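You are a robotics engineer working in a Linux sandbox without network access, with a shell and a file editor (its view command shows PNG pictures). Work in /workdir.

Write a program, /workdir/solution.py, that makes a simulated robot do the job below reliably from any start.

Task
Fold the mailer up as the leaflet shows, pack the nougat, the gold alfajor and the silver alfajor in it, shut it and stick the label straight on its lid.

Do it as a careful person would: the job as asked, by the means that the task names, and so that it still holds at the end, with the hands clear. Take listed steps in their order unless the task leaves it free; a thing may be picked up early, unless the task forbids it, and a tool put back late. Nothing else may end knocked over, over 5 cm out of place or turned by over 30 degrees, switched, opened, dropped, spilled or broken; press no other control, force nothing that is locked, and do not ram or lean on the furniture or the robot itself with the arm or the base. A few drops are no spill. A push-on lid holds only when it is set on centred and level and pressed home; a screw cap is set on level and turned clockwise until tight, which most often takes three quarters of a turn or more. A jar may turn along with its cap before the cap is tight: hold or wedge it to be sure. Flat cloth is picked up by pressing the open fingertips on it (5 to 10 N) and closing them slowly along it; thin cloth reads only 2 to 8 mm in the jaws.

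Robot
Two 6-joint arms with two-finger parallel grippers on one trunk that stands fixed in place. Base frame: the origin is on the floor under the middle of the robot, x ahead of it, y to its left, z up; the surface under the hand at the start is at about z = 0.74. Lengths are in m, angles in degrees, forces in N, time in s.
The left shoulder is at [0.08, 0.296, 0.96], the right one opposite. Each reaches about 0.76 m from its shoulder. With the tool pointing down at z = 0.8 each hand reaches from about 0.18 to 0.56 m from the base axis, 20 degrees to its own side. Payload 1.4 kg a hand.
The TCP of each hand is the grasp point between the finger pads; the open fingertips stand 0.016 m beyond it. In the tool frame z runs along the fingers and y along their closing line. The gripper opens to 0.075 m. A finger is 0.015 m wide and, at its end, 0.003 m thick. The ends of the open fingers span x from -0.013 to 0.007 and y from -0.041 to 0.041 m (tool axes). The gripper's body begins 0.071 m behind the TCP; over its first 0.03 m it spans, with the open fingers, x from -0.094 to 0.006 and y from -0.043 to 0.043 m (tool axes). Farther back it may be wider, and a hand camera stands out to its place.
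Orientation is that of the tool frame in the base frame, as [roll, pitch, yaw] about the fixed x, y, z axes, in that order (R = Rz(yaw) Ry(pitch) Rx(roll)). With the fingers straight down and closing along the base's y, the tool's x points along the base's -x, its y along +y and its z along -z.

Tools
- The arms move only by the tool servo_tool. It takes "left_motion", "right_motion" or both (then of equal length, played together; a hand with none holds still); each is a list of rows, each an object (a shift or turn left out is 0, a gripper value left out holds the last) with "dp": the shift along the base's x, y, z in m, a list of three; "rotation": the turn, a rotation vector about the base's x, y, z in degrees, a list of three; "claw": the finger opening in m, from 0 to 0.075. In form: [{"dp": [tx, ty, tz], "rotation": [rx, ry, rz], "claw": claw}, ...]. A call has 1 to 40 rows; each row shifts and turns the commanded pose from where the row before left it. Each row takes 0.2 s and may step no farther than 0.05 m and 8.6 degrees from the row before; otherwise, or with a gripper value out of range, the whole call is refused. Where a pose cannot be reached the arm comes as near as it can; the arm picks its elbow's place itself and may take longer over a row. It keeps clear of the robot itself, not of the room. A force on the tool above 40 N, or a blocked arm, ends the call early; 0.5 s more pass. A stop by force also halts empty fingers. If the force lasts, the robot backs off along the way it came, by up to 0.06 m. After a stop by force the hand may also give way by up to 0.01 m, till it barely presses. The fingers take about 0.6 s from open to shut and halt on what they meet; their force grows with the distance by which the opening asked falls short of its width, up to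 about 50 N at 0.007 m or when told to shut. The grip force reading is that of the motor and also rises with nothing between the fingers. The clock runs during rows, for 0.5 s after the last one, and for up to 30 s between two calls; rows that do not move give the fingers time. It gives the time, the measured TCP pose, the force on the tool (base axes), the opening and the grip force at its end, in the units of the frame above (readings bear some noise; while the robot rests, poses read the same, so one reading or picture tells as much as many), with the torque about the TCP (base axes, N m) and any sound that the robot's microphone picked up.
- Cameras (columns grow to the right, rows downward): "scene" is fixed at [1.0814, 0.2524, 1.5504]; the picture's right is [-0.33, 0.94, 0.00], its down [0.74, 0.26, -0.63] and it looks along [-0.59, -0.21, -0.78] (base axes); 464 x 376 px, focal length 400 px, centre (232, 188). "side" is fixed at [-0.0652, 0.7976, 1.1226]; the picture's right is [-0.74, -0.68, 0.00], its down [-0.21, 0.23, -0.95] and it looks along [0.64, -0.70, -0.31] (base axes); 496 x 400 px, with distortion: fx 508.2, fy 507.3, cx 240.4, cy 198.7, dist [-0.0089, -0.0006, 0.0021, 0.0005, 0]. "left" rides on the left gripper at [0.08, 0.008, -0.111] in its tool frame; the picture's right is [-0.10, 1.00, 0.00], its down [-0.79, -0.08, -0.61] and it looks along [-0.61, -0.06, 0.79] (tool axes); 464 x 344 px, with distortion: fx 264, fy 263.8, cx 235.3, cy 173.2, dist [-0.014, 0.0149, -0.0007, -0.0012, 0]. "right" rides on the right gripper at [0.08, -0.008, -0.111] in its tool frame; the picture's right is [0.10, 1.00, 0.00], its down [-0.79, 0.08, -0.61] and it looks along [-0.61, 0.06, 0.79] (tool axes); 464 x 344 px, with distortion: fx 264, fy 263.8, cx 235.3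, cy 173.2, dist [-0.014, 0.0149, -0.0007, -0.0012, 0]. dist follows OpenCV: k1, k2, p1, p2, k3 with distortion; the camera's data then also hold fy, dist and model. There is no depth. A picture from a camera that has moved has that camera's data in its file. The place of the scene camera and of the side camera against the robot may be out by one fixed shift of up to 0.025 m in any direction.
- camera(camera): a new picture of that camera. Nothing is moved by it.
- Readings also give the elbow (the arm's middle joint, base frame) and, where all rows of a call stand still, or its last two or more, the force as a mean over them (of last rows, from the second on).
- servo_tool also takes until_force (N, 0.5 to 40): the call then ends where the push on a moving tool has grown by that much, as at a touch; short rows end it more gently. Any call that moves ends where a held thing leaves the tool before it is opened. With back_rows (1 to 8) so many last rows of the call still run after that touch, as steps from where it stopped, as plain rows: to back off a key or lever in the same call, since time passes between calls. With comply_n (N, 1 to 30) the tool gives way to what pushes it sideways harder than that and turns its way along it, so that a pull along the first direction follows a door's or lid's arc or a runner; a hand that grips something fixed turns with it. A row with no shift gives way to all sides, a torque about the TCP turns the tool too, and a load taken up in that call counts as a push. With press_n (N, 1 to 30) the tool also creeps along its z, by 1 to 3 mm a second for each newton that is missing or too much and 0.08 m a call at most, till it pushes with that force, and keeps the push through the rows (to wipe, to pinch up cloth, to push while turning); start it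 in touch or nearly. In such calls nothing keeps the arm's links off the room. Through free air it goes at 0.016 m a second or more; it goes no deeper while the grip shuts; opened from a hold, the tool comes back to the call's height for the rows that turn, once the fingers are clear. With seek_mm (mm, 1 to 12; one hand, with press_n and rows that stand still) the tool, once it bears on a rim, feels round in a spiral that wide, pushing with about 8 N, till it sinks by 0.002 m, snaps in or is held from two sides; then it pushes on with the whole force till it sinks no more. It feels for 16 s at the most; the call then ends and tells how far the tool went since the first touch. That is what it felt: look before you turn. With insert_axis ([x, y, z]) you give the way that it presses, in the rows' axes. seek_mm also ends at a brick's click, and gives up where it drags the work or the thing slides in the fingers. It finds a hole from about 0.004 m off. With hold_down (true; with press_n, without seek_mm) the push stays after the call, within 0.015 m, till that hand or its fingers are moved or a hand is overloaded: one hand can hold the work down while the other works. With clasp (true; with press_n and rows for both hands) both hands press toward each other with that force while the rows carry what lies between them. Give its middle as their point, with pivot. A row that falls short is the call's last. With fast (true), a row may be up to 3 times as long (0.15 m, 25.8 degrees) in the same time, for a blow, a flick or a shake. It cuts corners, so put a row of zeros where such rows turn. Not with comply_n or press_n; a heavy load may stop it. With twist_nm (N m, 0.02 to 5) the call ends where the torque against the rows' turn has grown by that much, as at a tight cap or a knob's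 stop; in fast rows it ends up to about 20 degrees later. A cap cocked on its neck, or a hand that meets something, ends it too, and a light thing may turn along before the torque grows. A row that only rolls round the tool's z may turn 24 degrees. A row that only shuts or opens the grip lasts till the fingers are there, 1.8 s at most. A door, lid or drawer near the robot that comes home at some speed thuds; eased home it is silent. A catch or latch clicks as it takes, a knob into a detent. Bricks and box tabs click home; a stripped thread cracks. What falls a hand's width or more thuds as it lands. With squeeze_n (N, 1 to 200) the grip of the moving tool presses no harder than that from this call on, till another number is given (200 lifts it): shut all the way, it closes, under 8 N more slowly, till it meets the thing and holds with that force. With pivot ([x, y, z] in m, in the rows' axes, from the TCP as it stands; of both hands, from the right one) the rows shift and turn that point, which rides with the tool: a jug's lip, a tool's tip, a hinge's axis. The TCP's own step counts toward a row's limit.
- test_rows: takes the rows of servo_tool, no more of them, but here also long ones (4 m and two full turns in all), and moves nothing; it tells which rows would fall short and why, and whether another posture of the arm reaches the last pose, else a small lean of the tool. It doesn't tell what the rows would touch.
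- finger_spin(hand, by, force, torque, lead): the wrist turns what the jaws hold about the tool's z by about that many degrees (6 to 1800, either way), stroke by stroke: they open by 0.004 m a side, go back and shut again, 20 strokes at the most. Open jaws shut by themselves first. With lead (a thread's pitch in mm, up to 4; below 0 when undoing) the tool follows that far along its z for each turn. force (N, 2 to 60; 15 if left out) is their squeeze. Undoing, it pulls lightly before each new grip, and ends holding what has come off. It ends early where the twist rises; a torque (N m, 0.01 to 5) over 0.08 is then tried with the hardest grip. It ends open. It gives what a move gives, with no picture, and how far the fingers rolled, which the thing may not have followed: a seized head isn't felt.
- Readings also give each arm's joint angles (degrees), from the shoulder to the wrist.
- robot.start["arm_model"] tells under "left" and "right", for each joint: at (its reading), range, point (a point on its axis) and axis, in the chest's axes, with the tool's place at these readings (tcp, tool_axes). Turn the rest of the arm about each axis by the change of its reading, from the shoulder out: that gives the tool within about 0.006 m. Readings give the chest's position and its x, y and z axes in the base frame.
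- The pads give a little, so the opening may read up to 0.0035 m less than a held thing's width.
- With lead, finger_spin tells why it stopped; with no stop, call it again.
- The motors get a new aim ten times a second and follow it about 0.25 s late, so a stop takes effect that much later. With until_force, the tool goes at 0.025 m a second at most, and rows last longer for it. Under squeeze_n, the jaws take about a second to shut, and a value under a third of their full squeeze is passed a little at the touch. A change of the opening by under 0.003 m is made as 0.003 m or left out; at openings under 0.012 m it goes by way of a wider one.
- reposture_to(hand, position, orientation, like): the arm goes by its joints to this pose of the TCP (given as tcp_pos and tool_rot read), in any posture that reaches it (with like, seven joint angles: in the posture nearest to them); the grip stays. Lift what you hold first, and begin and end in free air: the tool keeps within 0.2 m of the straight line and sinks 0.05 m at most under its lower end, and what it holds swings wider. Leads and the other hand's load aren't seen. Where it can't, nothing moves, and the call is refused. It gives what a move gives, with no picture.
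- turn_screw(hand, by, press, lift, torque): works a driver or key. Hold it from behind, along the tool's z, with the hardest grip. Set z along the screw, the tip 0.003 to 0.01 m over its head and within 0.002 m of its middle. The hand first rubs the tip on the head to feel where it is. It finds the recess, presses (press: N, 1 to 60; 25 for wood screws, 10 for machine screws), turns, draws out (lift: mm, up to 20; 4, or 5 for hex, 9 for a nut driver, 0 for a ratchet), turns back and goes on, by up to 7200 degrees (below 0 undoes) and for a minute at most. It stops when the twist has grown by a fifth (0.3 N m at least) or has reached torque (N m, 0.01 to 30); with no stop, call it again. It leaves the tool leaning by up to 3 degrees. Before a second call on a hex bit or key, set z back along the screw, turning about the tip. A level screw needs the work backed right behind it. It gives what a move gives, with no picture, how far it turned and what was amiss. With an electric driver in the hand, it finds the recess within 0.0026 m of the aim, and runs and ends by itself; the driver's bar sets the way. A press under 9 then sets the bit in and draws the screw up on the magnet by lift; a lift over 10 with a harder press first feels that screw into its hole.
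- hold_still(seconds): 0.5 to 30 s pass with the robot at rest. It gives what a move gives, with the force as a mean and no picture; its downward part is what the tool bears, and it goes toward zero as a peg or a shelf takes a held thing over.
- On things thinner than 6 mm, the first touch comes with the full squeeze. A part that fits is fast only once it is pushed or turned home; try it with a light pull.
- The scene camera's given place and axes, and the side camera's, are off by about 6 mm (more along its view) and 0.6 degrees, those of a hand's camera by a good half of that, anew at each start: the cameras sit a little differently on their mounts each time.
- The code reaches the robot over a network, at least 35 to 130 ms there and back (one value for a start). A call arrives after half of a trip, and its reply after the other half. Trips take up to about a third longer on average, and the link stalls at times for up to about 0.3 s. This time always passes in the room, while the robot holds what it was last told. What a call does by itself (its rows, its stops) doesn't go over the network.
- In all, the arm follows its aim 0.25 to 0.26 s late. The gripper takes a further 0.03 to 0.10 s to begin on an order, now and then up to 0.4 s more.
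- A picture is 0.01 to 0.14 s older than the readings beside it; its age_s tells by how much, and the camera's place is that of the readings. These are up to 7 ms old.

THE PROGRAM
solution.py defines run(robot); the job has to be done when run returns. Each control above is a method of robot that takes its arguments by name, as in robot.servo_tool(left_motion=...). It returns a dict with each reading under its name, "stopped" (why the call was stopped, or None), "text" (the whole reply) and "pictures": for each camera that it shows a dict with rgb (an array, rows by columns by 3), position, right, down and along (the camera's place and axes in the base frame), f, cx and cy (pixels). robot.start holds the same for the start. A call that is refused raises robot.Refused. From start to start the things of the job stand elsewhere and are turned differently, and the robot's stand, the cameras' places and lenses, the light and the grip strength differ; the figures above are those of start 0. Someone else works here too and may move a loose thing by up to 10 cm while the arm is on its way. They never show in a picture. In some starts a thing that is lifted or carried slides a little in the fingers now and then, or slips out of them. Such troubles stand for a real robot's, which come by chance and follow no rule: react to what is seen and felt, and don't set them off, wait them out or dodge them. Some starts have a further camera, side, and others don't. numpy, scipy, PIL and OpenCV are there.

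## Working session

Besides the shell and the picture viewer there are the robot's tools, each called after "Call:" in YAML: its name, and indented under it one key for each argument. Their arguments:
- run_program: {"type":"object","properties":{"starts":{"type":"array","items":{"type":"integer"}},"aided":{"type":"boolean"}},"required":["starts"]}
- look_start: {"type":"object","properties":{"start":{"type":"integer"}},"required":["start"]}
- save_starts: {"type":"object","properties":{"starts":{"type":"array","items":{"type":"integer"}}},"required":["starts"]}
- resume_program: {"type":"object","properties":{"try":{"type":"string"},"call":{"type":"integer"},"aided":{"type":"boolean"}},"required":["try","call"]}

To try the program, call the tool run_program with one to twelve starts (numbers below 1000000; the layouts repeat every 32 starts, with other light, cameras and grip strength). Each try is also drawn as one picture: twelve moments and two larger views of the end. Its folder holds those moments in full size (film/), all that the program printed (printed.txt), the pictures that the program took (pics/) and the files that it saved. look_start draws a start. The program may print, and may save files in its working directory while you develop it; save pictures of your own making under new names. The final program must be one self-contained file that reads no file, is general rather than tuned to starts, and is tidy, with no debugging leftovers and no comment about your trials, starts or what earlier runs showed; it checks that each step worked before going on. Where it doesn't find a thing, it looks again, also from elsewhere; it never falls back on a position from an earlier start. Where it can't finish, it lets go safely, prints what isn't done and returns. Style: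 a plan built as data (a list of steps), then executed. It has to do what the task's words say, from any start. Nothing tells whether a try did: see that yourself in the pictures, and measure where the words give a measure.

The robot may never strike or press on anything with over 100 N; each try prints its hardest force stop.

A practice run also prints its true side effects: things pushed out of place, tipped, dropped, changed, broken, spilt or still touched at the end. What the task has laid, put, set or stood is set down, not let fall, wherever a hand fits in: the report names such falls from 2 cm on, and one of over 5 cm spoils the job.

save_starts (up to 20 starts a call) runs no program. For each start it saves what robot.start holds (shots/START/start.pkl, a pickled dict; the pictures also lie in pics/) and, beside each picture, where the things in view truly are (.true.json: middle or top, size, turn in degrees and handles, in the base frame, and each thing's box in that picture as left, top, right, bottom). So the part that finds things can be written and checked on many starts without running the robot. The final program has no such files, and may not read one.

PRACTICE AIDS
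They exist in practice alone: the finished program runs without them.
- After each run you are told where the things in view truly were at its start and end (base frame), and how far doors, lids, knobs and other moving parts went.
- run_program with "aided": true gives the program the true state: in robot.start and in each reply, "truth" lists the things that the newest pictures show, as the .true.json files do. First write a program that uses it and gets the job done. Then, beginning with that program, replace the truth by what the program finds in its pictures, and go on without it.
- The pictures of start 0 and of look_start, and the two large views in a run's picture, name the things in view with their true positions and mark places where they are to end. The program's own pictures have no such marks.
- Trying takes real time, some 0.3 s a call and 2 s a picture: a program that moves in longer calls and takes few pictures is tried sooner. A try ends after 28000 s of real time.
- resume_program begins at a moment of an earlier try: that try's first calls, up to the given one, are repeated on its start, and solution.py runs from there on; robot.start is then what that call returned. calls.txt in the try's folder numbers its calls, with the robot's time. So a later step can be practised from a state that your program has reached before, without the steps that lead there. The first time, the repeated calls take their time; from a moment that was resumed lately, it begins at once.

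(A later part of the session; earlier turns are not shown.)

Call:
run_program:
  starts: [0]
  aided: true

```text
start 0: the program ran to its end; ended at 4 s after 6 calls; force stops 0; side effects: none; picture: runs/003_start0/film.png
truly, at the start (base frame, m): mailer middle [0.406, 0.216, 0.741], turned -84.0 degrees; nougat middle [0.714, 0.411, 0.748], turned 0.0 degrees; mailer inside top [0.41, 0.217, 0.743], turned -84.0 degrees; gold alfajor middle [0.444, -0.077, 0.749], turned -172.0 degrees; silver alfajor middle [0.501, -0.228, 0.749], turned -175.0 degrees; label middle [0.529, -0.093, 0.815], turned -94.0 degrees; mailer right inner wall middle [0.426, 0.018, 0.741], turned to 0.0 degrees (shut 90.0, open 0.0); mailer front wall middle [0.316, 0.207, 0.741], turned to -0.0 degrees (shut 90.0, open 0.0); mailer right wall top middle [0.422, 0.057, 0.741], turned to 0.0 degrees (shut 90.0, open 0.0); mailer left front ear middle [0.307, 0.311, 0.741], turned to -0.0 degrees (shut 90.0, open 0.0); mailer right front ear middle [0.327, 0.104, 0.741], turned to -0.0 degrees (shut 90.0, open 0.0); mailer right outer wall middle [0.418, 0.097, 0.741], turned to -0.0 degrees (shut 90.0, open 0.0); mailer left outer wall middle [0.394, 0.336, 0.741], turned to -0.0 degrees (shut 90.0, open 0.0); label feeder middle [0.569, -0.095, 0.777], turned -94.0 degrees; mailer left wall top middle [0.39, 0.375, 0.741], turned to 0.0 degrees (shut 90.0, open 0.0); mailer left inner wall middle [0.386, 0.414, 0.741], turned to 0.0 degrees (shut 90.0, open 0.0)
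truly, at the end (base frame, m): mailer middle [0.406, 0.216, 0.741], turned -84.0 degrees; nougat middle [0.714, 0.411, 0.748], turned 0.0 degrees; mailer inside top [0.41, 0.217, 0.743], turned -84.0 degrees; gold alfajor middle [0.444, -0.077, 0.749], turned -172.0 degrees; silver alfajor middle [0.501, -0.228, 0.749], turned -175.0 degrees; label middle [0.529, -0.093, 0.815], turned -94.0 degrees; label feeder middle [0.569, -0.095, 0.777], turned -94.0 degrees; leaflet middle [0.782, -0.135, 0.873], turned -90.0 degrees; mailer front wall middle [0.316, 0.207, 0.741], turned to -0.0 degrees (shut 90.0, open 0.0); mailer left front ear middle [0.307, 0.311, 0.741], turned to -0.0 degrees (shut 90.0, open 0.0); mailer left outer wall middle [0.394, 0.336, 0.741], turned to -0.0 degrees (shut 90.0, open 0.0); mailer right front ear middle [0.327, 0.104, 0.741], turned to -0.0 degrees (shut 90.0, open 0.0); mailer back wall middle [0.496, 0.225, 0.741], turned to -0.0 degrees (shut 90.0, open 0.0); mailer left wall top middle [0.39, 0.375, 0.741], turned to 0.0 degrees (shut 90.0, open 0.0); mailer right inner wall middle [0.426, 0.018, 0.741], turned to 0.0 degrees (shut 90.0, open 0.0); mailer right outer wall middle [0.418, 0.097, 0.741], turned to -0.0 degrees (shut 90.0, open 0.0)
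truly, parts that move: mailer right inner wall turns from 90 (shut) to 0 (open) degrees: 0 at the start, 0 to 0 on the way, 0 at the end; mailer front wall turns from 90 (shut) to 0 (open) degrees: -0 at the start, -0 to -0 on the way, -0 at the end; mailer right wall top turns from 90 (shut) to 0 (open) degrees: 0 at the start, 0 to 0 on the way, 0 at the end; mailer left front ear turns from 90 (shut) to 0 (open) degrees: -0 at the start, -0 to -0 on the way, -0 at the end; mailer right front ear turns from 90 (shut) to 0 (open) degrees: -0 at the start, -0 to -0 on the way, -0 at the end; mailer right outer wall turns from 90 (shut) to 0 (open) degrees: -0 at the start, -0 to -0 on the way, -0 at the end; mailer left outer wall turns from 90 (shut) to 0 (open) degrees: -0 at the start, -0 to -0 on the way, -0 at the end; mailer left wall top turns from 90 (shut) to 0 (open) degrees: 0 at the start, 0 to 0 on the way, 0 at the end
 0.743]}
{'name': 'nougat', 'centre': [0.714, 0.411, 0.748], 'size': [0.085, 0.04, 0.016], 'yaw': 0.0, 'tilt': 0, 'foot_top_z': [0.74, 0.756]}
{'name': 'mailer inside', 'top': [0.41, 0.217, 0.743], 'size': [0.122, 0.081], 'yaw': -84.0}
{'name': 'gold alfajor', 'centre': [0.444, -0.077, 0.749], 'size': [0.055, 0.055, 0.018], 'yaw': -172.0, 'tilt': 0, 'foot_top_z': [0.74, 0.758]}
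{'name': 'silver alfajor', 'centre': [0.501, -0.228, 0.749], 'size': [0.055, 0.055, 0.018], 'yaw': -175.0, 'tilt': 0, 'foot_top_z': [0.74, 0.758]}
{'name': 'label', 'centre': [0.529, -0.093, 0.815], 'size': [0.055, 0.085, 0.0], 'yaw': -94.0, 'tilt': 0, 'foot_top_z': [0.814, 0.816]}
{'name': 'label feeder', 'centre': [0.569, -0.095, 0.777], 'size': [0.12, 0.118, 0.075], 'yaw': -94.0, 'tilt': 0, 'foot_top_z': [0.74, 0.815]}
{'name': 'leaflet', 'centre': [0.782, -0.135, 0.873], 'size': [0.42, 0.193, 0.265], 'yaw': -90.0, 'tilt': 0, 'foot_top_z': [0.74, 1.005]}
{'name': 'mailer front wall', 'centre': [0.316, 0.207, 0.741], 'moves': 'turns', 'axis': [-0.1, 1.0, 0.0], 'pivot': [0.352, 0.211, 0.741], 'now': -0.0, 'shut_open': [90.0, 0.0]}
{'name': 'mailer left front ear', 'centre': [0.307, 0.311, 0.741], 'handles': [[0.309, 0.329, 0.741]], 'moves': 'turns', 'axis': [1.0, 0.1, 0.0], 'pivot': [0.307, 0.287, 0.741], 'now': -0.0, 'shut_open': [90.0, 0.0]}
{'name': 'mailer left outer wall', 'centre': [0.394, 0.336, 0.741], 'moves': 'turns', 'axis': [1.0, 0.1, 0.0], 'pivot': [0.398, 0.299, 0.741], 'now': -0.0, 'shut_open': [90.0, 0.0]}
{'name': 'mailer right front ear', 'centre': [0.327, 0.104, 0.741], 'handles': [[0.333, 0.087, 0.741]], 'moves': 'turns', 'axis': [-1.0, -0.1, 0.0], 'pivot': [0.323, 0.128, 0.741], 'now': -0.0, 'shut_open': [90.0, 0.0]}
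{'name': 'mailer back wall', 'centre': [0.496, 0.225, 0.741], 'moves': 'turns', 'axis': [0.1, -1.0, 0.0], 'pivot': [0.46, 0.222, 0.741], 'now': -0.0, 'shut_open': [90.0, 0.0]}
{'name': 'mailer left wall top', 'centre': [0.39, 0.375, 0.741], 'moves': 'turns', 'axis': [1.0, 0.1, 0.0], 'pivot': [0.39, 0.372, 0.741], 'now': 0.0, 'shut_open': [90.0, 0.0]}
{'name': 'mailer right inner wall', 'centre': [0.426, 0.018, 0.741], 'handles': [[0.428, -0.01, 0.741]], 'moves': 'turns', 'axis': [-1.0, -0.1, 0.0], 'pivot': [0.422, 0.054, 0.741], 'now': 0.0, 'shut_open': [90.0, 0.0]}
{'name': 'mailer right outer wall', 'centre': [0.418, 0.097, 0.741], 'moves': 'turns', 'axis': [-1.0, -0.1, 0.0], 'pivot': [0.414, 0.134, 0.741], 'now': -0.0, 'shut_open': [90.0, 0.0]}
```

```bash
cd /workdir; ls -R runs/003_start0; cat runs/003_start0/calls.txt; head -c 2500 runs/003_start0/printed.txt
```

```text
runs/003_start0:
calls.txt
film
film.png
pics
printed.txt
solution.py

runs/003_start0/film:
00_0s.png
01_0s.png
02_0s.png
03_0s.png
04_0s.png
05_0s.png
06_4s.png
07_4s.png
08_4s.png
09_4s.png
10_4s.png
11_4s.png

runs/003_start0/pics:
000_left.json
000_left.png
000_right.json
000_right.png
000_scene.json
000_scene.png
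000_side.json
000_side.png
002_right.json
002_right.png
004_right.json
004_right.png
006_left.json
006_left.png
1 2.5 s servo_tool
2 2.5 s camera
3 3.4 s servo_tool
4 3.4 s camera
5 4.4 s servo_tool
6 4.5 s camera
/workdir/runs/003_start0 ['.link', 'solution.py', 'printed.txt', 'pics'] ['Refused', 'start']
time: 2.5
left_tcp_pos: [0.3074, 0.2458, 1.0078]
left_tool_rot: [179.5, -0.7, 179.5]
left_contact_force: [0.5, 0.1, -0.1]
left_torque: [0.02, 0.02, 0.01]
left_grip_width: 0.075
left_grip_force: 0.0
left_joint angles: [10.8, 6.3, 0.0, 91.8, 82.7, 90.3, 10.3]
left_elbow: [0.1078, 0.291, 1.222]
right_tcp_pos: [0.5733, -0.1384, 0.9377]
right_tool_rot: [178.7, 24.1, 179.0]
right_contact_force: [-13.4, -4.6, -2.1]
right_torque: [0.12, 0.2, -0.02]
right_grip_width: 0.075
right_grip_force: 0.0
right_joint angles: [18.0, 55.7, 0.0, 32.6, 68.3, 96.4, 17.4]
right_elbow: [0.286, -0.226, 1.1089]
right joints allow a turn about the tool's z of: [100.0, -140.0]
chest position: [-0.0, 0.0001, 0.96]
chest axes: [[1.0, 0.0, 0.0], [0.0, 1.0, 0.0], [0.0, 0.0, 1.0]] ['stopped', 'text', 'time', 'left_tcp_pos', 'left_tool_rot', 'left_contact_force', 'left_torque', 'left_grip_width', 'left_grip_force', 'left_joint angles', 'left_elbow', 'right_tcp_pos', 'right_tool_rot', 'right_contact_force', 'right_torque', 'right_grip_width', 'right_grip_force', 'right_joint angles', 'right_elbow', "right joints allow a turn about the tool's z of", 'chest position', 'chest axes', 'truth', 'pictures'] []
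time: 3.4
left_tcp_pos: [0.3074, 0.2459, 1.0078]
left_tool_rot: [179.5, -0.7, 179.5]
left_contact_force: [0.3, 0.1, -0.3]
left_torque: [-0.01, 0.02, 0.02]
left_grip_width: 0.075
left_grip_force: 0.1
left_joint angles: [10.7, 6.3, 0.0, 91.8, 82.7, 90.3, 10.3]
left_elbow: [0.1078, 0.291, 1.222]
right_tcp_pos: [0.5923, -0.1273, 0.9367]
right_tool_rot: [178.2, 27.0, 179.5]
right_contact_force: [-7.0, -2.7, 0.7]
right_torque: [0.11, -0.09, 0.06]
right_grip_width: 0.075
right_grip_force: 0.0
right_joint angles: [18.7, 63.9, 0.0, 17.8, 72.1, 96.9, 17.1]
right_elbow: [0.3029, -0.2179, 1.0761]
right hand out of reach, approached as far as the arm can: row 1 (row 1: the arm can't take that pose from this posture; short by 0.009 m and 0.0 degrees)
right joints allow a turn about the tool's z of: [100.0, 0.0]
chest position: [-0.0, 0.0001, 0.96]
chest axes: [[1.0, 0.0, 0.0], [0.0, 1.0, 0.0], [0.0, 0.0, 1.0]] ['stopped', 'text', 'time', 'left_tcp_pos', 'left_tool_rot', 'left_contact_force', 'left_torque', 'left_grip_width', 'left_grip_force', 'left_joint angles', 'left_elbow', 'right_tcp_pos', 'right_tool_rot', 'right_contact_force', 'right_torque', 'right_grip_width', 'right_grip_force', 'right_joint angles', 'rig
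```

```bash
cd /workdir; python3 - <<'E'
from PIL import Image
W=Image.new('RGB',(464*3,344*3))
W.paste(Image.open('runs/003_start0/pics/004_right.png').rotate(180).resize((464*3,344*3),Image.BICUBIC),(0,0))
W.save('v/a.png')
E
```

```text
(no output)
```

View /workdir/v/a.png

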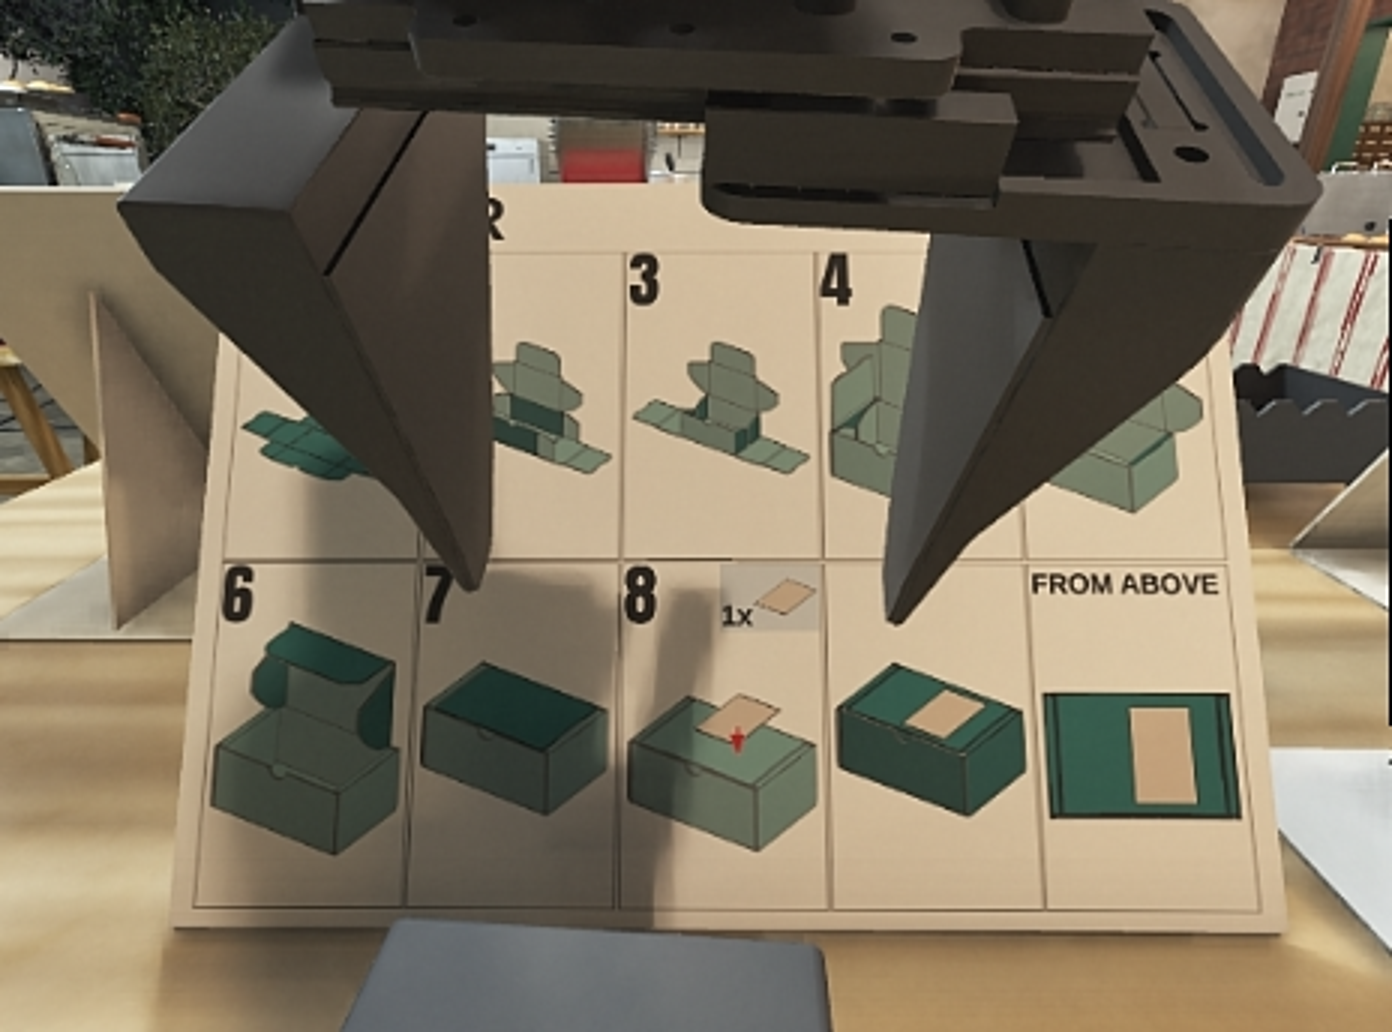

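```bash
cd /workdir; cat > solution.py <<'E'
import numpy as np, os, json, time, pickle
from scipy.spatial.transform import Rotation as Ro
def Rof(r,h): return Ro.from_euler('xyz',r[h+'_tool_rot'],degrees=True)
def go(robot,r,h,p,R,claw=None):
    p0=np.array(r[h+'_tcp_pos']); R0=Rof(r,h)
    d=np.array(p)-p0; rv=np.degrees((R*R0.inv()).as_rotvec())
    n=int(max(np.linalg.norm(d)/0.03,np.linalg.norm(rv)/6))+1
    rows=[{'dp':list(d/n),'rotation':list(rv/n)} for i in range(n)]
    if claw is not None: rows[0]['claw']=claw
    r=robot.servo_tool(**{h+'_motion':rows})
    return r
def E(s,a): return Ro.from_euler(s,a,degrees=True)
def run(robot):
    r=robot.start
    L=[]
    down=Ro.from_euler('xyz',[180,0,180],degrees=True)
    r=go(robot,r,'right',[0.62,-0.2,1.0],E('y',-45)*down)
    c=robot.camera(camera='right'); L.append(c)
    r=go(robot,r,'right',[0.35,-0.25,1.0],down)
    r=go(robot,r,'left',[0.52,0.25,0.95],down)
    c=robot.camera(camera='left'); L.append(c)
    r=go(robot,r,'left',[0.50,0.25,0.86],down)
    c=robot.camera(camera='left'); L.append(c)
    r=go(robot,r,'left',[0.22,0.48,0.98],E('z',45)*down)
    c=robot.camera(camera='side'); L.append(c)
    r=go(robot,r,'left',[0.22,0.48,0.98],E('z',45)*down,0.0)
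    r=robot.hold_still(seconds=1)
    c=robot.camera(camera='side'); L.append(c)
    c=robot.camera(camera='left'); L.append(c)
    r=go(robot,r,'left',[0.22,0.48,0.98],E('z',-45)*down)
    c=robot.camera(camera='side'); L.append(c)
    r=go(robot,r,'left',[0.22,0.48,0.98],E('z',-45)*down,0.075)
    r=robot.hold_still(seconds=1)
    c=robot.camera(camera='side'); L.append(c)
    r=go(robot,r,'left',[0.22,0.48,0.98],E('z',45)*down,0.075)
    r=go(robot,r,'left',[0.22,0.48,0.98],E('z',130)*down,0.0)
    c=robot.camera(camera='side'); L.append(c)
    pickle.dump(L,open('L.pkl','wb'))
E
```

```text
(no output)
```

Call:
run_program:
  starts: [0]
  aided: true

```text
start 0: the program ran to its end; ended at 28 s after 21 calls; force stops 0; side effects: none; picture: runs/004_start0/film.png
truly, at the start (base frame, m): mailer middle [0.406, 0.216, 0.741], turned -84.0 degrees; nougat middle [0.714, 0.411, 0.748], turned 0.0 degrees; mailer inside top [0.41, 0.217, 0.743], turned -84.0 degrees; gold alfajor middle [0.444, -0.077, 0.749], turned -172.0 degrees; silver alfajor middle [0.501, -0.228, 0.749], turned -175.0 degrees; label middle [0.529, -0.093, 0.815], turned -94.0 degrees; mailer right inner wall middle [0.426, 0.018, 0.741], turned to 0.0 degrees (shut 90.0, open 0.0); mailer front wall middle [0.316, 0.207, 0.741], turned to -0.0 degrees (shut 90.0, open 0.0); mailer right wall top middle [0.422, 0.057, 0.741], turned to 0.0 degrees (shut 90.0, open 0.0); mailer left front ear middle [0.307, 0.311, 0.741], turned to -0.0 degrees (shut 90.0, open 0.0); mailer right front ear middle [0.327, 0.104, 0.741], turned to -0.0 degrees (shut 90.0, open 0.0); mailer right outer wall middle [0.418, 0.097, 0.741], turned to -0.0 degrees (shut 90.0, open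 0.0); mailer left outer wall middle [0.394, 0.336, 0.741], turned to -0.0 degrees (shut 90.0, open 0.0); label feeder middle [0.569, -0.095, 0.777], turned -94.0 degrees; mailer left wall top middle [0.39, 0.375, 0.741], turned to 0.0 degrees (shut 90.0, open 0.0); mailer left inner wall middle [0.386, 0.414, 0.741], turned to 0.0 degrees (shut 90.0, open 0.0)
truly, at the end (base frame, m): mailer middle [0.406, 0.216, 0.741], turned -84.0 degrees; nougat middle [0.714, 0.411, 0.748], turned 0.0 degrees; mailer inside top [0.41, 0.217, 0.743], turned -84.0 degrees; gold alfajor middle [0.444, -0.077, 0.749], turned -172.0 degrees; silver alfajor middle [0.501, -0.228, 0.749], turned -175.0 degrees; label middle [0.529, -0.093, 0.815], turned -94.0 degrees; mailer left inner wall middle [0.386, 0.414, 0.741], turned to 0.0 degrees (shut 90.0, open 0.0); mailer left front ear middle [0.307, 0.311, 0.741], turned to -0.0 degrees (shut 90.0, open 0.0); mailer left wall top middle [0.39, 0.375, 0.741], turned to 0.0 degrees (shut 90.0, open 0.0); label feeder middle [0.569, -0.095, 0.777], turned -94.0 degrees; mailer left outer wall middle [0.394, 0.336, 0.741], turned to -0.0 degrees (shut 90.0, open 0.0); mailer right inner wall middle [0.426, 0.018, 0.741], turned to 0.0 degrees (shut 90.0, open 0.0); soda charger middle [0.45, -0.555, 0.78], turned -90.0 degrees; mailer front wall middle [0.316, 0.207, 0.741], turned to -0.0 degrees (shut 90.0, open 0.0); steel spout middle [0.341, -0.575, 0.764], turned -90.0 degrees; mailer left back ear middle [0.484, 0.329, 0.741], turned to 0.0 degrees (shut 90.0, open 0.0)
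truly, parts that move: mailer right inner wall turns from 90 (shut) to 0 (open) degrees: 0 at the start, 0 to 0 on the way, 0 at the end; mailer front wall turns from 90 (shut) to 0 (open) degrees: -0 at the start, -0 to -0 on the way, -0 at the end; mailer right wall top turns from 90 (shut) to 0 (open) degrees: 0 at the start, 0 to 0 on the way, 0 at the end; mailer left front ear turns from 90 (shut) to 0 (open) degrees: -0 at the start, -0 to -0 on the way, -0 at the end; mailer right front ear turns from 90 (shut) to 0 (open) degrees: -0 at the start, -0 to -0 on the way, -0 at the end; mailer right outer wall turns from 90 (shut) to 0 (open) degrees: -0 at the start, -0 to -0 on the way, -0 at the end; mailer left outer wall turns from 90 (shut) to 0 (open) degrees: -0 at the start, -0 to -0 on the way, -0 at the end; mailer left wall top turns from 90 (shut) to 0 (open) degrees: 0 at the start, 0 to 0 on the way, 0 at the end
```

```bash
cd /workdir; ls runs/004_start0/pics | grep png | tr '\n' ' '; cat > mont.py <<'E'
import sys
from PIL import Image, ImageDraw
# mont.py out cols scale files...
out,cols,s=sys.argv[1],int(sys.argv[2]),float(sys.argv[3]); fs=sys.argv[4:]
ims=[Image.open(f).convert('RGB') for f in fs]
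ims=[i.rotate(180) if f.endswith(('_left.png','_right.png')) else i for i,f in zip(ims,fs)]
w=int(max(i.width for i in ims)*s); h=int(max(i.height for i in ims)*s)
W=Image.new('RGB',(w*cols,h*((len(ims)+cols-1)//cols)))
for k,i in enumerate(ims):
    j=i.resize((int(i.width*s),int(i.height*s)),Image.BICUBIC); ImageDraw.Draw(j).text((3,3),fs[k].split('/')[-1],fill=(255,255,0))
    W.paste(j,(w*(k%cols),h*(k//cols)))
W.save(out)
E
cd runs/004_start0/pics; python3 /workdir/mont.py /workdir/v/a.png 2 2 002_right.png 005_left.png 007_left.png 013_left.png;  python3 /workdir/mont.py /workdir/v/b.png 3 1.3 $(ls 0[0-9][0-9]_side.png | tail -n +2)
```

```text
000_left.png 000_right.png 000_scene.png 000_side.png 002_right.png 006_left.png 008_left.png 011_side.png 014_side.png 015_left.png 018_side.png 021_side.png 025_side.png Traceback (most recent call last):
  File "/workdir/mont.py", line 5, in <module>
    ims=[Image.open(f).convert('RGB') for f in fs]
         ~~~~~~~~~~^^^
    fp = builtins.open(filename, "rb")
FileNotFoundError: [Errno 2] No such file or directory: '005_left.png'
```

View /workdir/v/a.png

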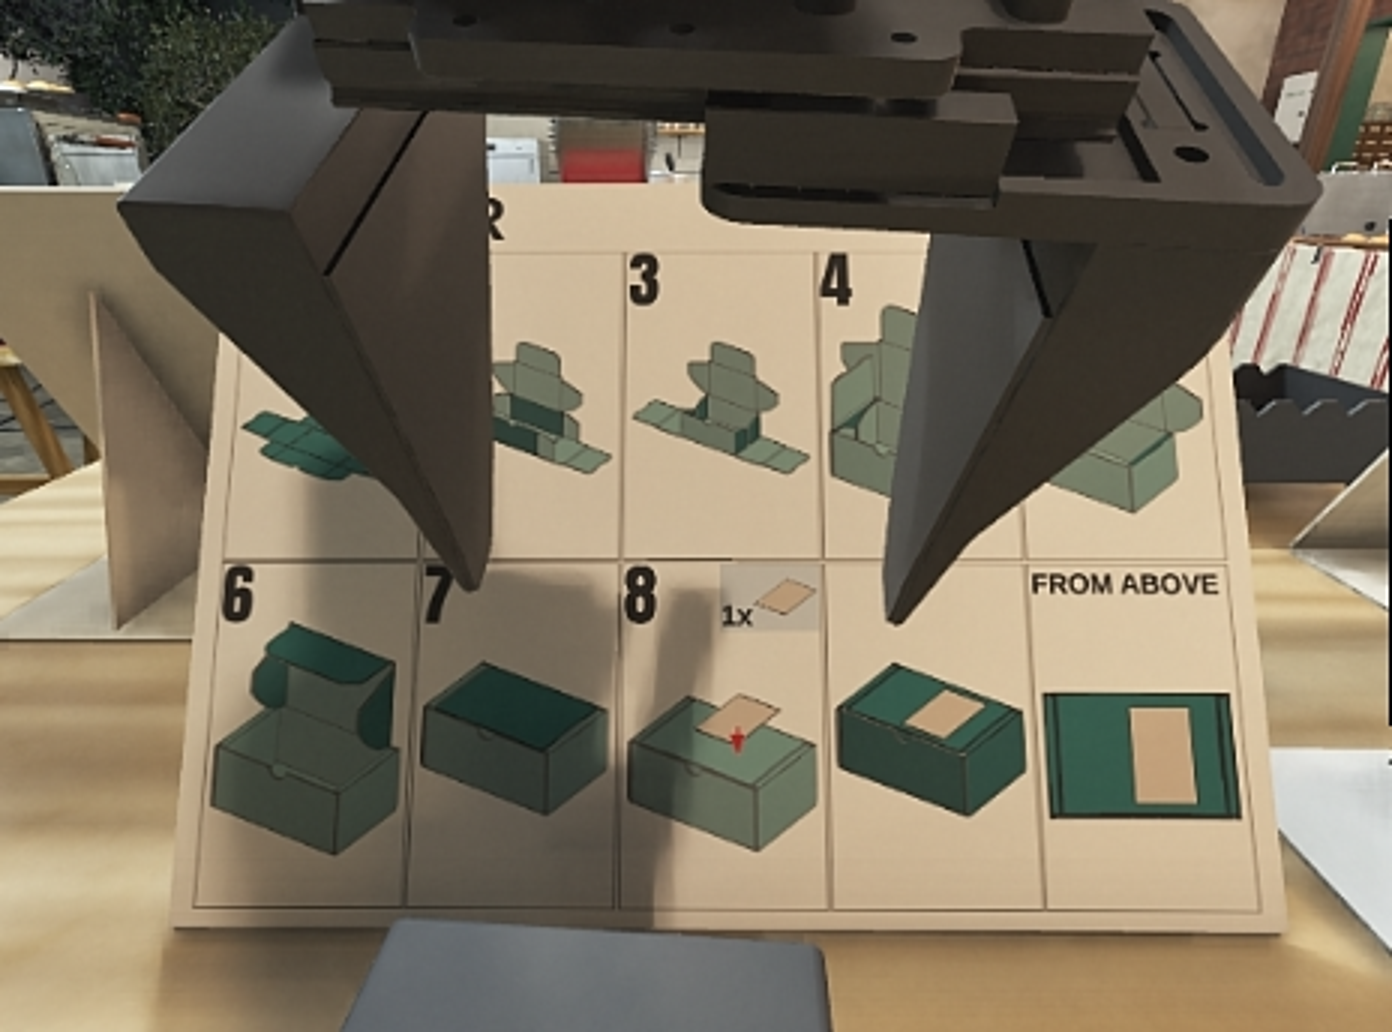

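View /workdir/v/b.png

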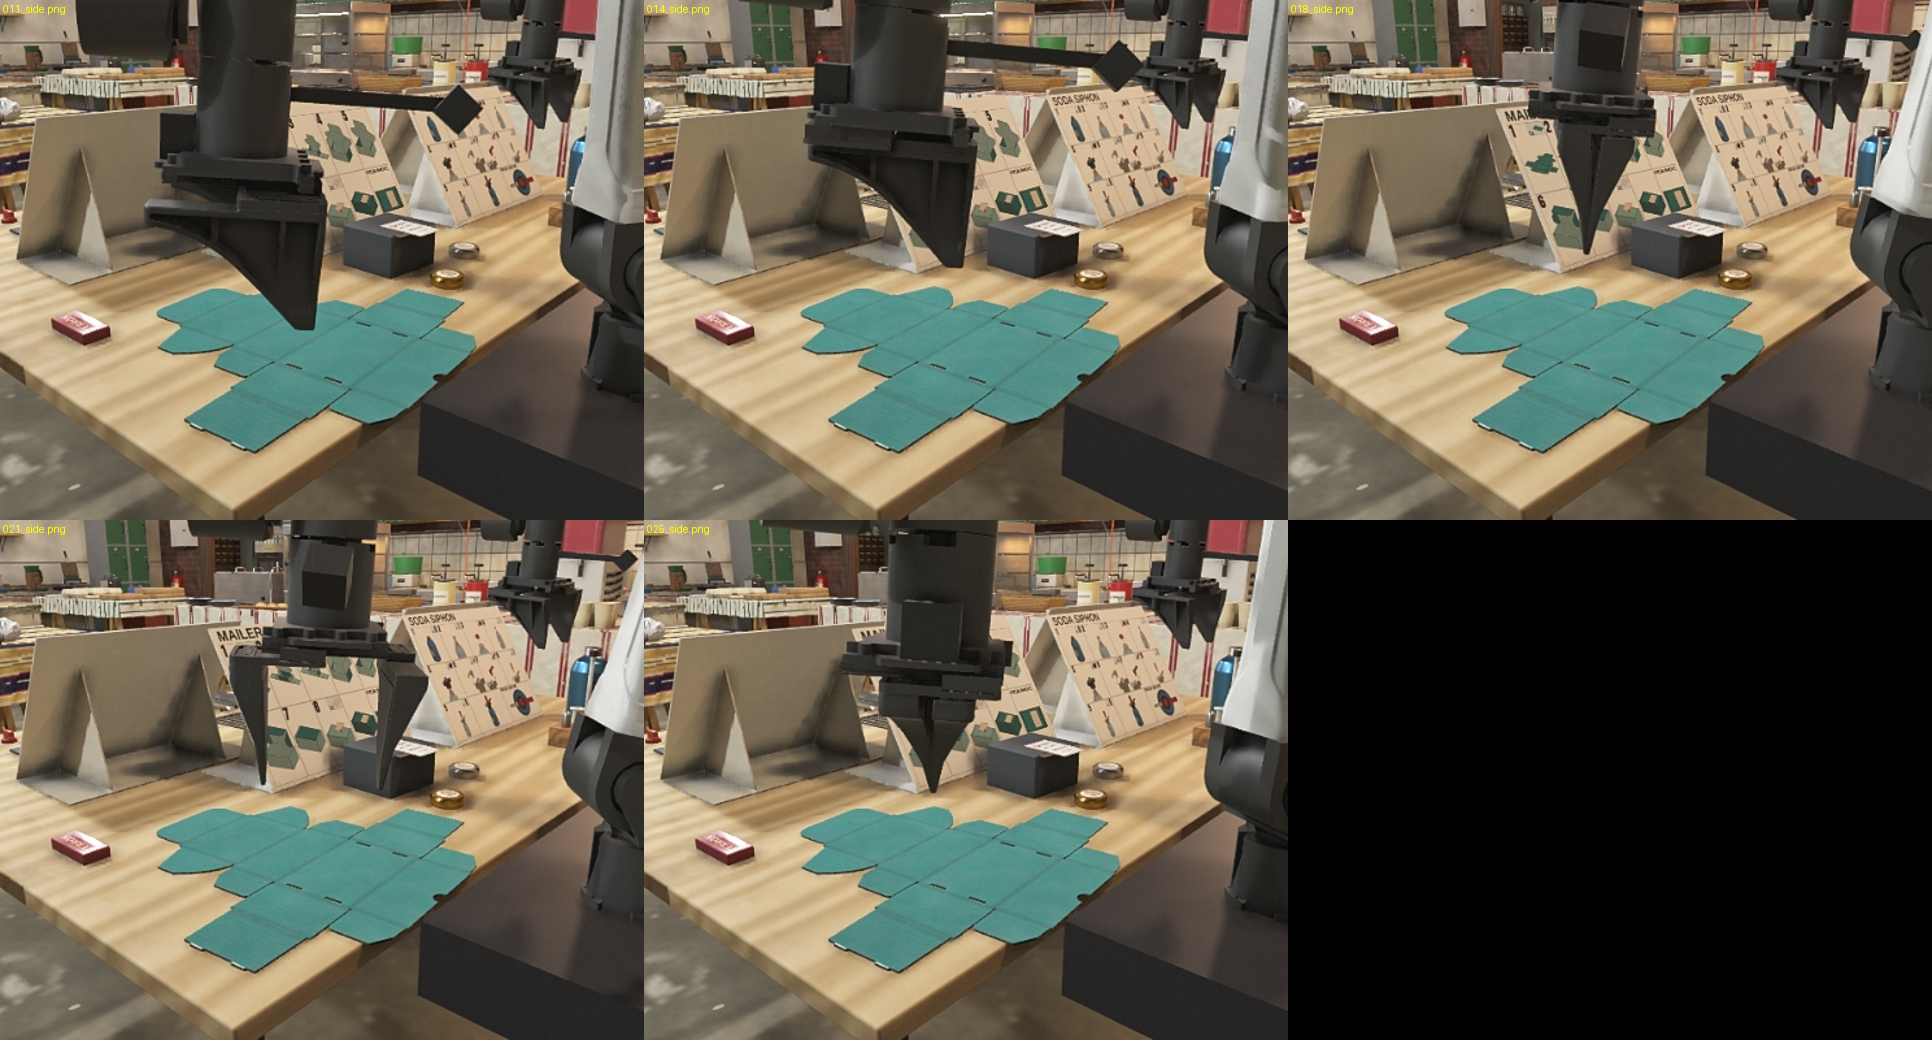

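```bash
cd /workdir/runs/004_start0/pics; python3 /workdir/mont.py /workdir/v/a.png 2 1.8 002_right.png 006_left.png 008_left.png 015_left.png
cd /workdir; python3 - <<'E'
import json,glob,pickle,numpy as np,collections
A=collections.defaultdict(list)
def add(T):
    if 'mailer' not in T: return
    m=T['mailer']; a=np.radians(m['yaw']+90); c=np.array(m['centre'])
    R=np.array([[np.cos(a),np.sin(a),0],[-np.sin(a),np.cos(a),0],[0,0,1]])
    for n,t in T.items():
        if 'pivot' in t: A[n].append(np.r_[R@(np.array(t['pivot'])-c),R@(np.array(t['centre'])-c),R@np.array(t['axis']),t['shut_open']])
for s in range(32):
    T={}
    for f in glob.glob(f'shots/{s}/pics/*.true.json'):
        for t in json.load(open(f))['things']: T.setdefault(t['name'],t)
    add(T)
for c in pickle.load(open('runs/004_start0/L.pkl','rb')): add({t['name']:t for t in c['truth']})
np.set_printoptions(precision=4,suppress=True,linewidth=200)
for n in sorted(A): print(n,len(A[n]),np.mean(A[n],0))
E
```

```text
mailer back wall 19 [ 0.0542  0.      0.      0.0905  0.      0.     -0.0002 -1.0008  0.     90.      0.    ]
mailer front wall 35 [-0.054   0.0001  0.     -0.0902  0.0001  0.      0.0011  1.0011  0.     90.      0.    ]
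mailer left back ear 21 [ 0.0914  0.08    0.      0.0892  0.1042  0.      1.0024 -0.0018  0.     90.      0.    ]
mailer left front ear 38 [-0.0912  0.0802  0.     -0.089   0.1042  0.      1.001  -0.001   0.     90.      0.    ]
mailer left inner wall 28 [ 0.0002  0.1633  0.      0.0001  0.199   0.      1.0013 -0.0013  0.     90.      0.    ]
mailer left lid wing 4 [ 0.178   0.0722  0.      0.1791  0.0992  0.      1.0029 -0.0011  0.     90.      0.    ]
mailer left outer wall 37 [ 0.0001  0.0834  0.      0.0001  0.1201  0.      1.0013 -0.001   0.     90.      0.    ]
mailer left wall top 37 [ 0.      0.1565  0.      0.0002  0.16    0.      1.0015 -0.0012  0.     90.      0.    ]
mailer lid 2 [ 0.1267 -0.0002  0.      0.1789 -0.0007  0.     -0.0051 -1.005   0.     90.      0.    ]
mailer right back ear 14 [ 0.0912 -0.0798  0.      0.0888 -0.1038  0.0001 -0.9995  0.0019  0.     90.      0.    ]
mailer right front ear 29 [-0.0913 -0.0799  0.     -0.089  -0.104   0.     -1.      0.0003  0.     90.      0.    ]
mailer right inner wall 29 [-0.0001 -0.1629  0.0001 -0.0001 -0.199   0.     -1.001   0.0012  0.     90.      0.    ]
mailer right lid wing 3 [ 0.1777 -0.0725  0.      0.1786 -0.0993  0.     -1.0014  0.0024  0.     90.      0.    ]
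mailer right outer wall 29 [-0.0002 -0.0832  0.     -0.0001 -0.1198  0.     -1.0002  0.0006  0.     90.      0.    ]
mailer right wall top 23 [-0.     -0.1562  0.0001  0.0001 -0.1598  0.0001 -1.0001 -0.0002  0.     90.      0.    ]
mailer tuck flap 1 [ 0.2311 -0.0012  0.      0.2644 -0.0006  0.     -0.0051 -1.005   0.     90.      0.    ]
```

View /workdir/v/a.png

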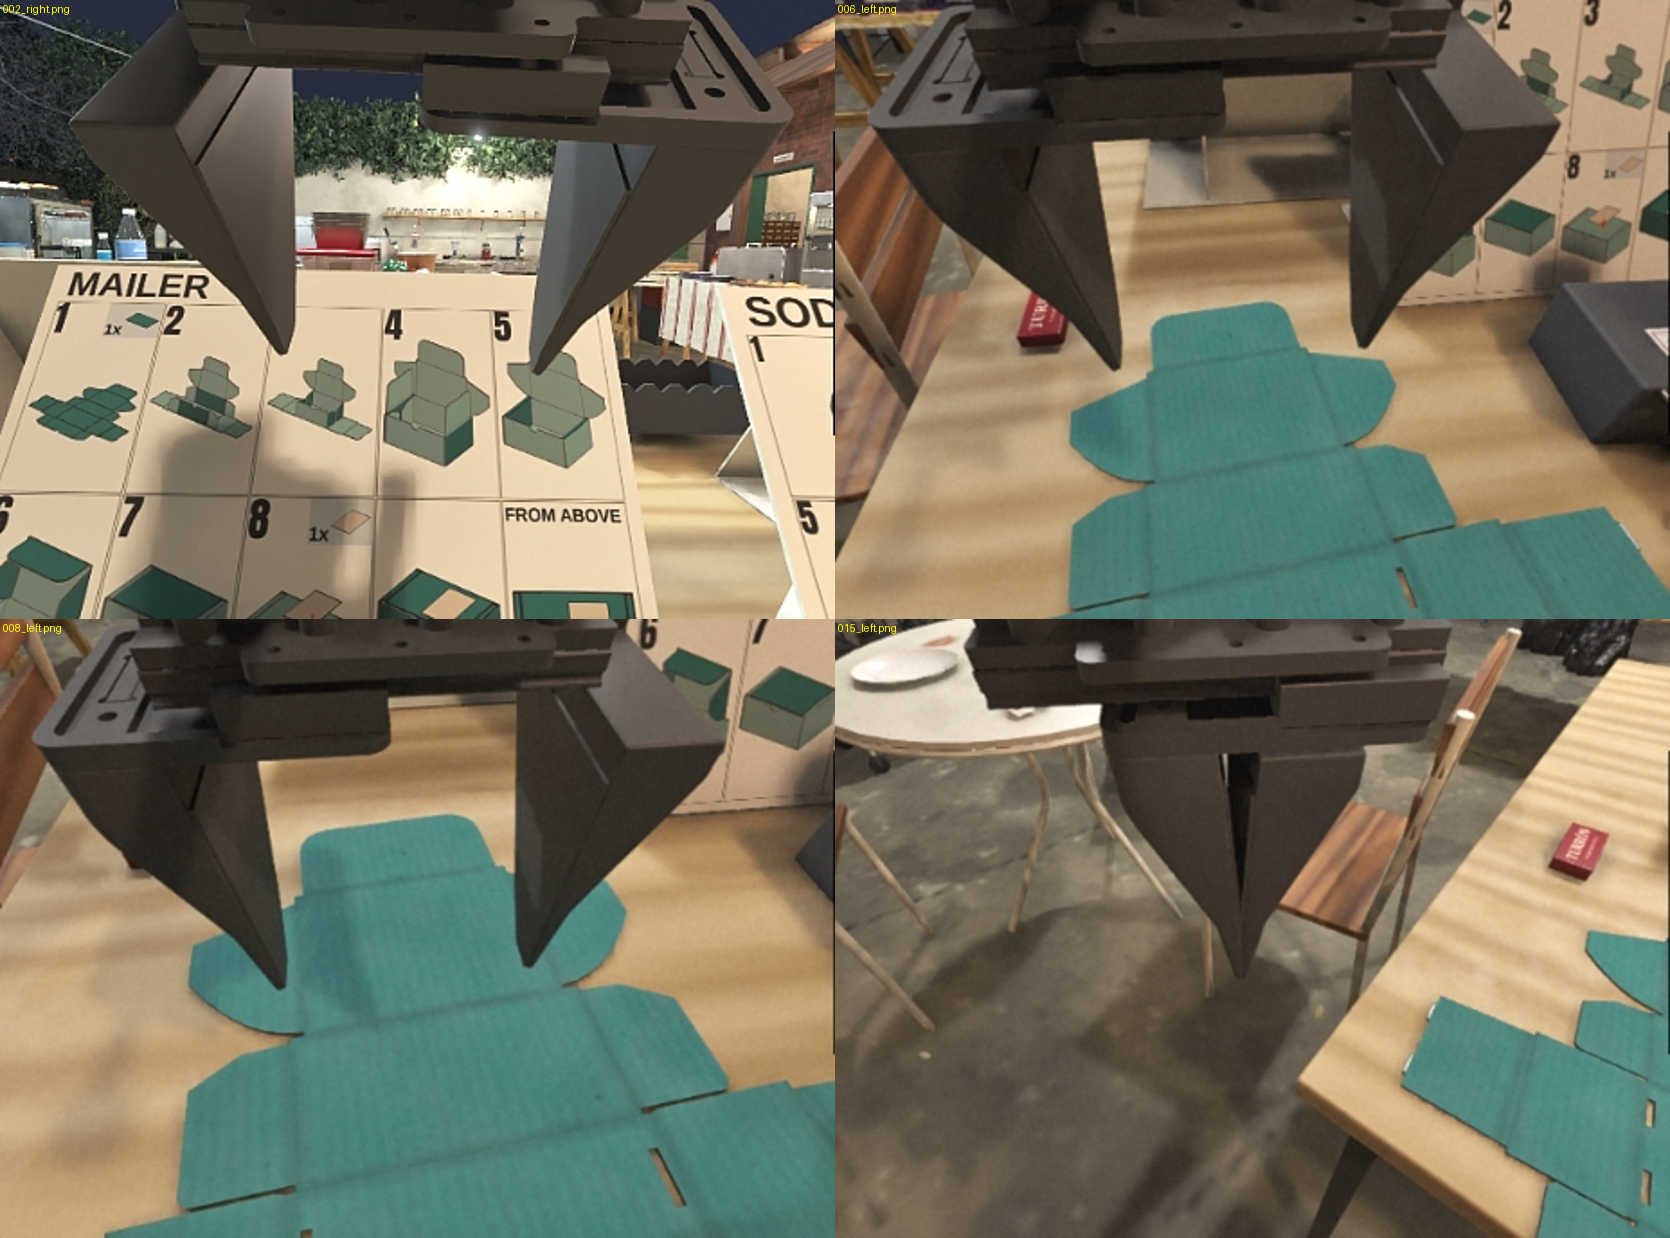

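```bash
cd /workdir; pip list 2>/dev/null | tr -s ' ' | tr '\n' ';'; which gcc g++ cc; python3 - <<'E'
import pickle,numpy as np
from scipy.spatial.transform import Rotation as Ro
np.set_printoptions(precision=4,suppress=True,linewidth=200)
def at(m,q):
    P=np.array(m['point']);A=np.array(m['axis']);R=np.eye(3);t=np.zeros(3);out=[]
    for i in [0,1,3,4,5,6]:
        a=A[i]/np.linalg.norm(A[i]); out.append((R@P[i]+t,R@a))
        r=Ro.from_rotvec(a*np.radians(q[i]-m['at'][i])).as_matrix()
        t=R@(P[i]-r@P[i])+t; R=R@r
    return out,R@np.array(m['tcp'])+t,R@np.array(m['tool_axes']).T
for h in ['left','right']:
    L=[]
    for s in range(32):
        d=pickle.load(open(f'shots/{s}/start.pkl','rb'))
        o,p,R=at(d['arm_model'][h],[0,0,0,90,90,90,0])
        L.append(np.r_[np.array([np.r_[a,b] for a,b in o]).ravel(),p,R.ravel()])
    L=np.array(L); m=L.mean(0)
    print(h); print(m[:36].reshape(6,6)); print(m[36:39],m[39:]); print('sd',L.std(0).max())
E
```

```text
left
[[ 0.06    0.3    -0.0409  0.      0.     -1.    ]
 [ 0.08    0.3    -0.      0.      1.      0.    ]
 [ 0.08    0.3     0.264   0.      1.     -0.    ]
 [ 0.325   0.3     0.324   0.      1.      0.    ]
 [ 0.3645  0.3     0.25    1.     -0.     -0.    ]
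 [ 0.325   0.3     0.2147  0.      0.      1.    ]]
[0.281  0.3    0.0837] [-1. -0. -0. -0.  1. -0. -0. -0. -1.]
sd 0.00011335291959303832
right
[[ 0.06   -0.3    -0.0409  0.      0.      1.    ]
 [ 0.08   -0.3    -0.      0.      1.      0.    ]
 [ 0.08   -0.3     0.264   0.      1.      0.    ]
 [ 0.325  -0.3     0.324   0.      1.      0.    ]
 [ 0.3645 -0.3     0.25   -1.      0.      0.    ]
 [ 0.325  -0.3     0.2147 -0.     -0.     -1.    ]]
[ 0.281  -0.3     0.0837] [-1.  0. -0.  0.  1. -0.  0. -0. -1.]
sd 0.00010166248977016572which: no gcc in (/usr/local/sbin:/usr/local/bin:/usr/sbin:/usr/bin:/sbin:/bin)
which: no g++ in (/usr/local/sbin:/usr/local/bin:/usr/sbin:/usr/bin:/sbin:/bin)
which: no cc in (/usr/local/sbin:/usr/local/bin:/usr/sbin:/usr/bin:/sbin:/bin)
```

```bash
mkdir -p /workdir/src /workdir/exp; cd /workdir; cat > src/a_geom.py <<'E'
import math

import cv2
import numpy as np
from scipy.spatial.transform import Rotation

# ---------------------------------------------------------------- geometry

EX, EY, EZ = np.eye(3)


def vec(*a):
    return np.array(a, float)


def unit(v):
    v = np.asarray(v, float)
    return v / max(np.linalg.norm(v), 1e-12)


def skew(v):
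    return np.array([[0, -v[2], v[1]], [v[2], 0, -v[0]], [-v[1], v[0], 0]])


def rot_exp(v):
    """Rotation matrix of a rotation vector in radians."""
    angle = math.sqrt(v[0] * v[0] + v[1] * v[1] + v[2] * v[2])
    if angle < 1e-12:
        return np.eye(3)
    k = skew(v) / angle
    return np.eye(3) + math.sin(angle) * k + (1 - math.cos(angle)) * (k @ k)


def rot_log(r):
    return cv2.Rodrigues(np.ascontiguousarray(r))[0].ravel() if np.trace(r) < 2.99 else \
        0.5 * vec(r[2, 1] - r[1, 2], r[0, 2] - r[2, 0], r[1, 0] - r[0, 1])


def rot(axis, degrees):
    return rot_exp(unit(axis) * math.radians(degrees))


def pose(p=(0, 0, 0), r=None):
    t = np.eye(4)
    t[:3, 3] = p
    if r is not None:
        t[:3, :3] = r
    return t


def inv(t):
    return pose(-t[:3, :3].T @ t[:3, 3], t[:3, :3].T)


def apply(t, points):
    return np.asarray(points, float) @ t[:3, :3].T + t[:3, 3]


def turn_about(point, axis, degrees):
    r = rot(axis, degrees)
    return pose(point - r @ point, r)


def gap(a, b):
    """Shift and rotation vector that lead from pose a to pose b."""
    return np.r_[b[:3, 3] - a[:3, 3], rot_log(b[:3, :3] @ a[:3, :3].T)]


def nudge(t, d):
    return pose(t[:3, 3] + d[:3], rot_exp(d[3:]) @ t[:3, :3])


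def yaw_of(t):
    return math.degrees(math.atan2(t[1, 0], t[0, 0]))


def wrap(degrees, period=360.0):
    return (degrees + period / 2) % period - period / 2


DOWN = np.diag([-1.0, 1.0, -1.0])


class Chain:
    """Kinematics of one arm, from the model that the robot gives; angles in radians."""

    JOINTS = [0, 1, 3, 4, 5, 6]

    def __init__(self, model, chest):
        self.at = np.radians(model["at"])[self.JOINTS]
        self.low, self.high = np.radians(model["range"])[self.JOINTS].T
        self.points = np.array(model["point"])[self.JOINTS] + chest
        self.axes = np.array([unit(a) for a in np.array(model["axis"])[self.JOINTS]])
        u, _, vt = np.linalg.svd(np.array(model["tool_axes"]).T)
        self.tool = pose(np.array(model["tcp"]) + chest, u @ vt)

    def frames(self, q):
        """Point and axis of each joint, and the tool's pose."""
        r, t = np.eye(3), np.zeros(3)
        points, axes = np.empty((6, 3)), np.empty((6, 3))
        for i in range(6):
            points[i], axes[i] = r @ self.points[i] + t, r @ self.axes[i]
            step = rot_exp(self.axes[i] * (q[i] - self.at[i]))
            t = t + r @ (self.points[i] - step @ self.points[i])
            r = r @ step
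        return points, axes, pose(t, r) @ self.tool

    def forward(self, q):
        return self.frames(q)[2]

    def jacobian(self, q):
        points, axes, tool = self.frames(q)
        return np.vstack([np.cross(axes, tool[:3, 3] - points).T, axes.T]), tool

    def inverse(self, target, q, margin=0.0, rounds=40):
        """Joint angles nearest to the target pose, and what is left of the way in m."""
        weight = vec(1, 1, 1, 0.2, 0.2, 0.2)
        q = np.array(q, float)
        for _ in range(rounds):
            jac, tool = self.jacobian(q)
            error = gap(tool, target) * weight
            if np.linalg.norm(error) < 2e-5:
                break
            jac = jac * weight[:, None]
            step = np.linalg.solve(jac.T @ jac + 1e-4 * np.eye(6), jac.T @ error)
            q = np.clip(q + step / max(1.0, np.abs(step).max() / 0.4), self.low + margin, self.high - margin)
        return q, float(np.linalg.norm(error))
E
cat > exp/servo1.py <<'E'
import pickle
np.set_printoptions(precision=4,suppress=True,linewidth=200)
def meas(r,h): return pose(r[h+'_tcp_pos'],Rotation.from_euler('xyz',r[h+'_tool_rot'],degrees=True).as_matrix())
def rows_to(a,b,step=0.03,ang=6):
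    d=gap(a,b); n=int(max(np.linalg.norm(d[:3])/step,np.degrees(np.linalg.norm(d[3:]))/ang))+1
    return [{'dp':list(d[:3]/n),'rotation':list(np.degrees(d[3:])/n)} for _ in range(n)]
def run(robot):
    r=robot.start; LOG=[]
    cmd={h:meas(r,h) for h in ('left','right')}
    ch={h:Chain(r['arm_model'][h],np.array(r['chest position'])) for h in cmd}
    def show(tag,h,r):
        q=np.radians(r[h+'_joint angles'])[Chain.JOINTS]
        qc,e=ch[h].inverse(cmd[h],q)
        g=gap(cmd[h],meas(r,h))
        print(tag,'%.1f'%r['time'],(g[:3]*1000).round(1),np.degrees(g[3:]).round(1),'dq',np.degrees(q-qc).round(1),'F',r[h+'_contact_force'])
    def go(h,T,**k):
        rows=rows_to(cmd[h],T,**k); cmd[h]=T
        return robot.servo_tool(**{h+'_motion':rows})
    h='left'
    r=go(h,pose([0.42,0.2,0.86],DOWN)); show('go',h,r)
    for i in range(2):
        r=go(h,cmd[h]); show('zero',h,r)
    for ax in range(3):
        for s in [1,1,1,1,1,-1,-1,-1,-1,-1]:
            r=go(h,nudge(cmd[h],np.eye(6)[ax]*0.004*s)); show('ax%d %+d'%(ax,s),h,r)
    rng=np.random.default_rng(0)
    m=[t for t in robot.start['truth'] if t['name']=='mailer'][0]
    for h in ('left','right'):
        sg=1 if h=='left' else -1
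        if h=='right': r=go('left',pose([0.3,0.45,0.98],DOWN))
        n=0
        while n<22:
            p=np.array(m['centre'])+[rng.uniform(-0.08,0.12),rng.uniform(-0.15,0.15),rng.uniform(0.06,0.2)]
            R=rot(EX,-sg*rng.uniform(-15,45))@rot(EY,rng.uniform(-25,12))@rot(EZ,rng.uniform(-80,80))@DOWN
            T=pose(p,R)
            if p[1]<-0.05: continue
            # the view must hit the blank
            c=apply(T,[0.08,0,-0.111]); d=R@vec(-0.3,0,0.95); hit=c+d*(0.743-c[2])/d[2]
            if np.linalg.norm(hit-m['centre'])>0.1: continue
            q,e=ch[h].inverse(T,np.radians(r[h+'_joint angles'])[Chain.JOINTS],0.1)
            if e>1e-3: continue
            r=go(h,T); show(h,h,r); n+=1
            c=robot.camera(camera=h); LOG.append((h,cmd[h],c))
    pickle.dump((robot.start,LOG),open('L.pkl','wb'))
E
cat src/a_geom.py exp/servo1.py > solution.py
```

```text
(no output)
```

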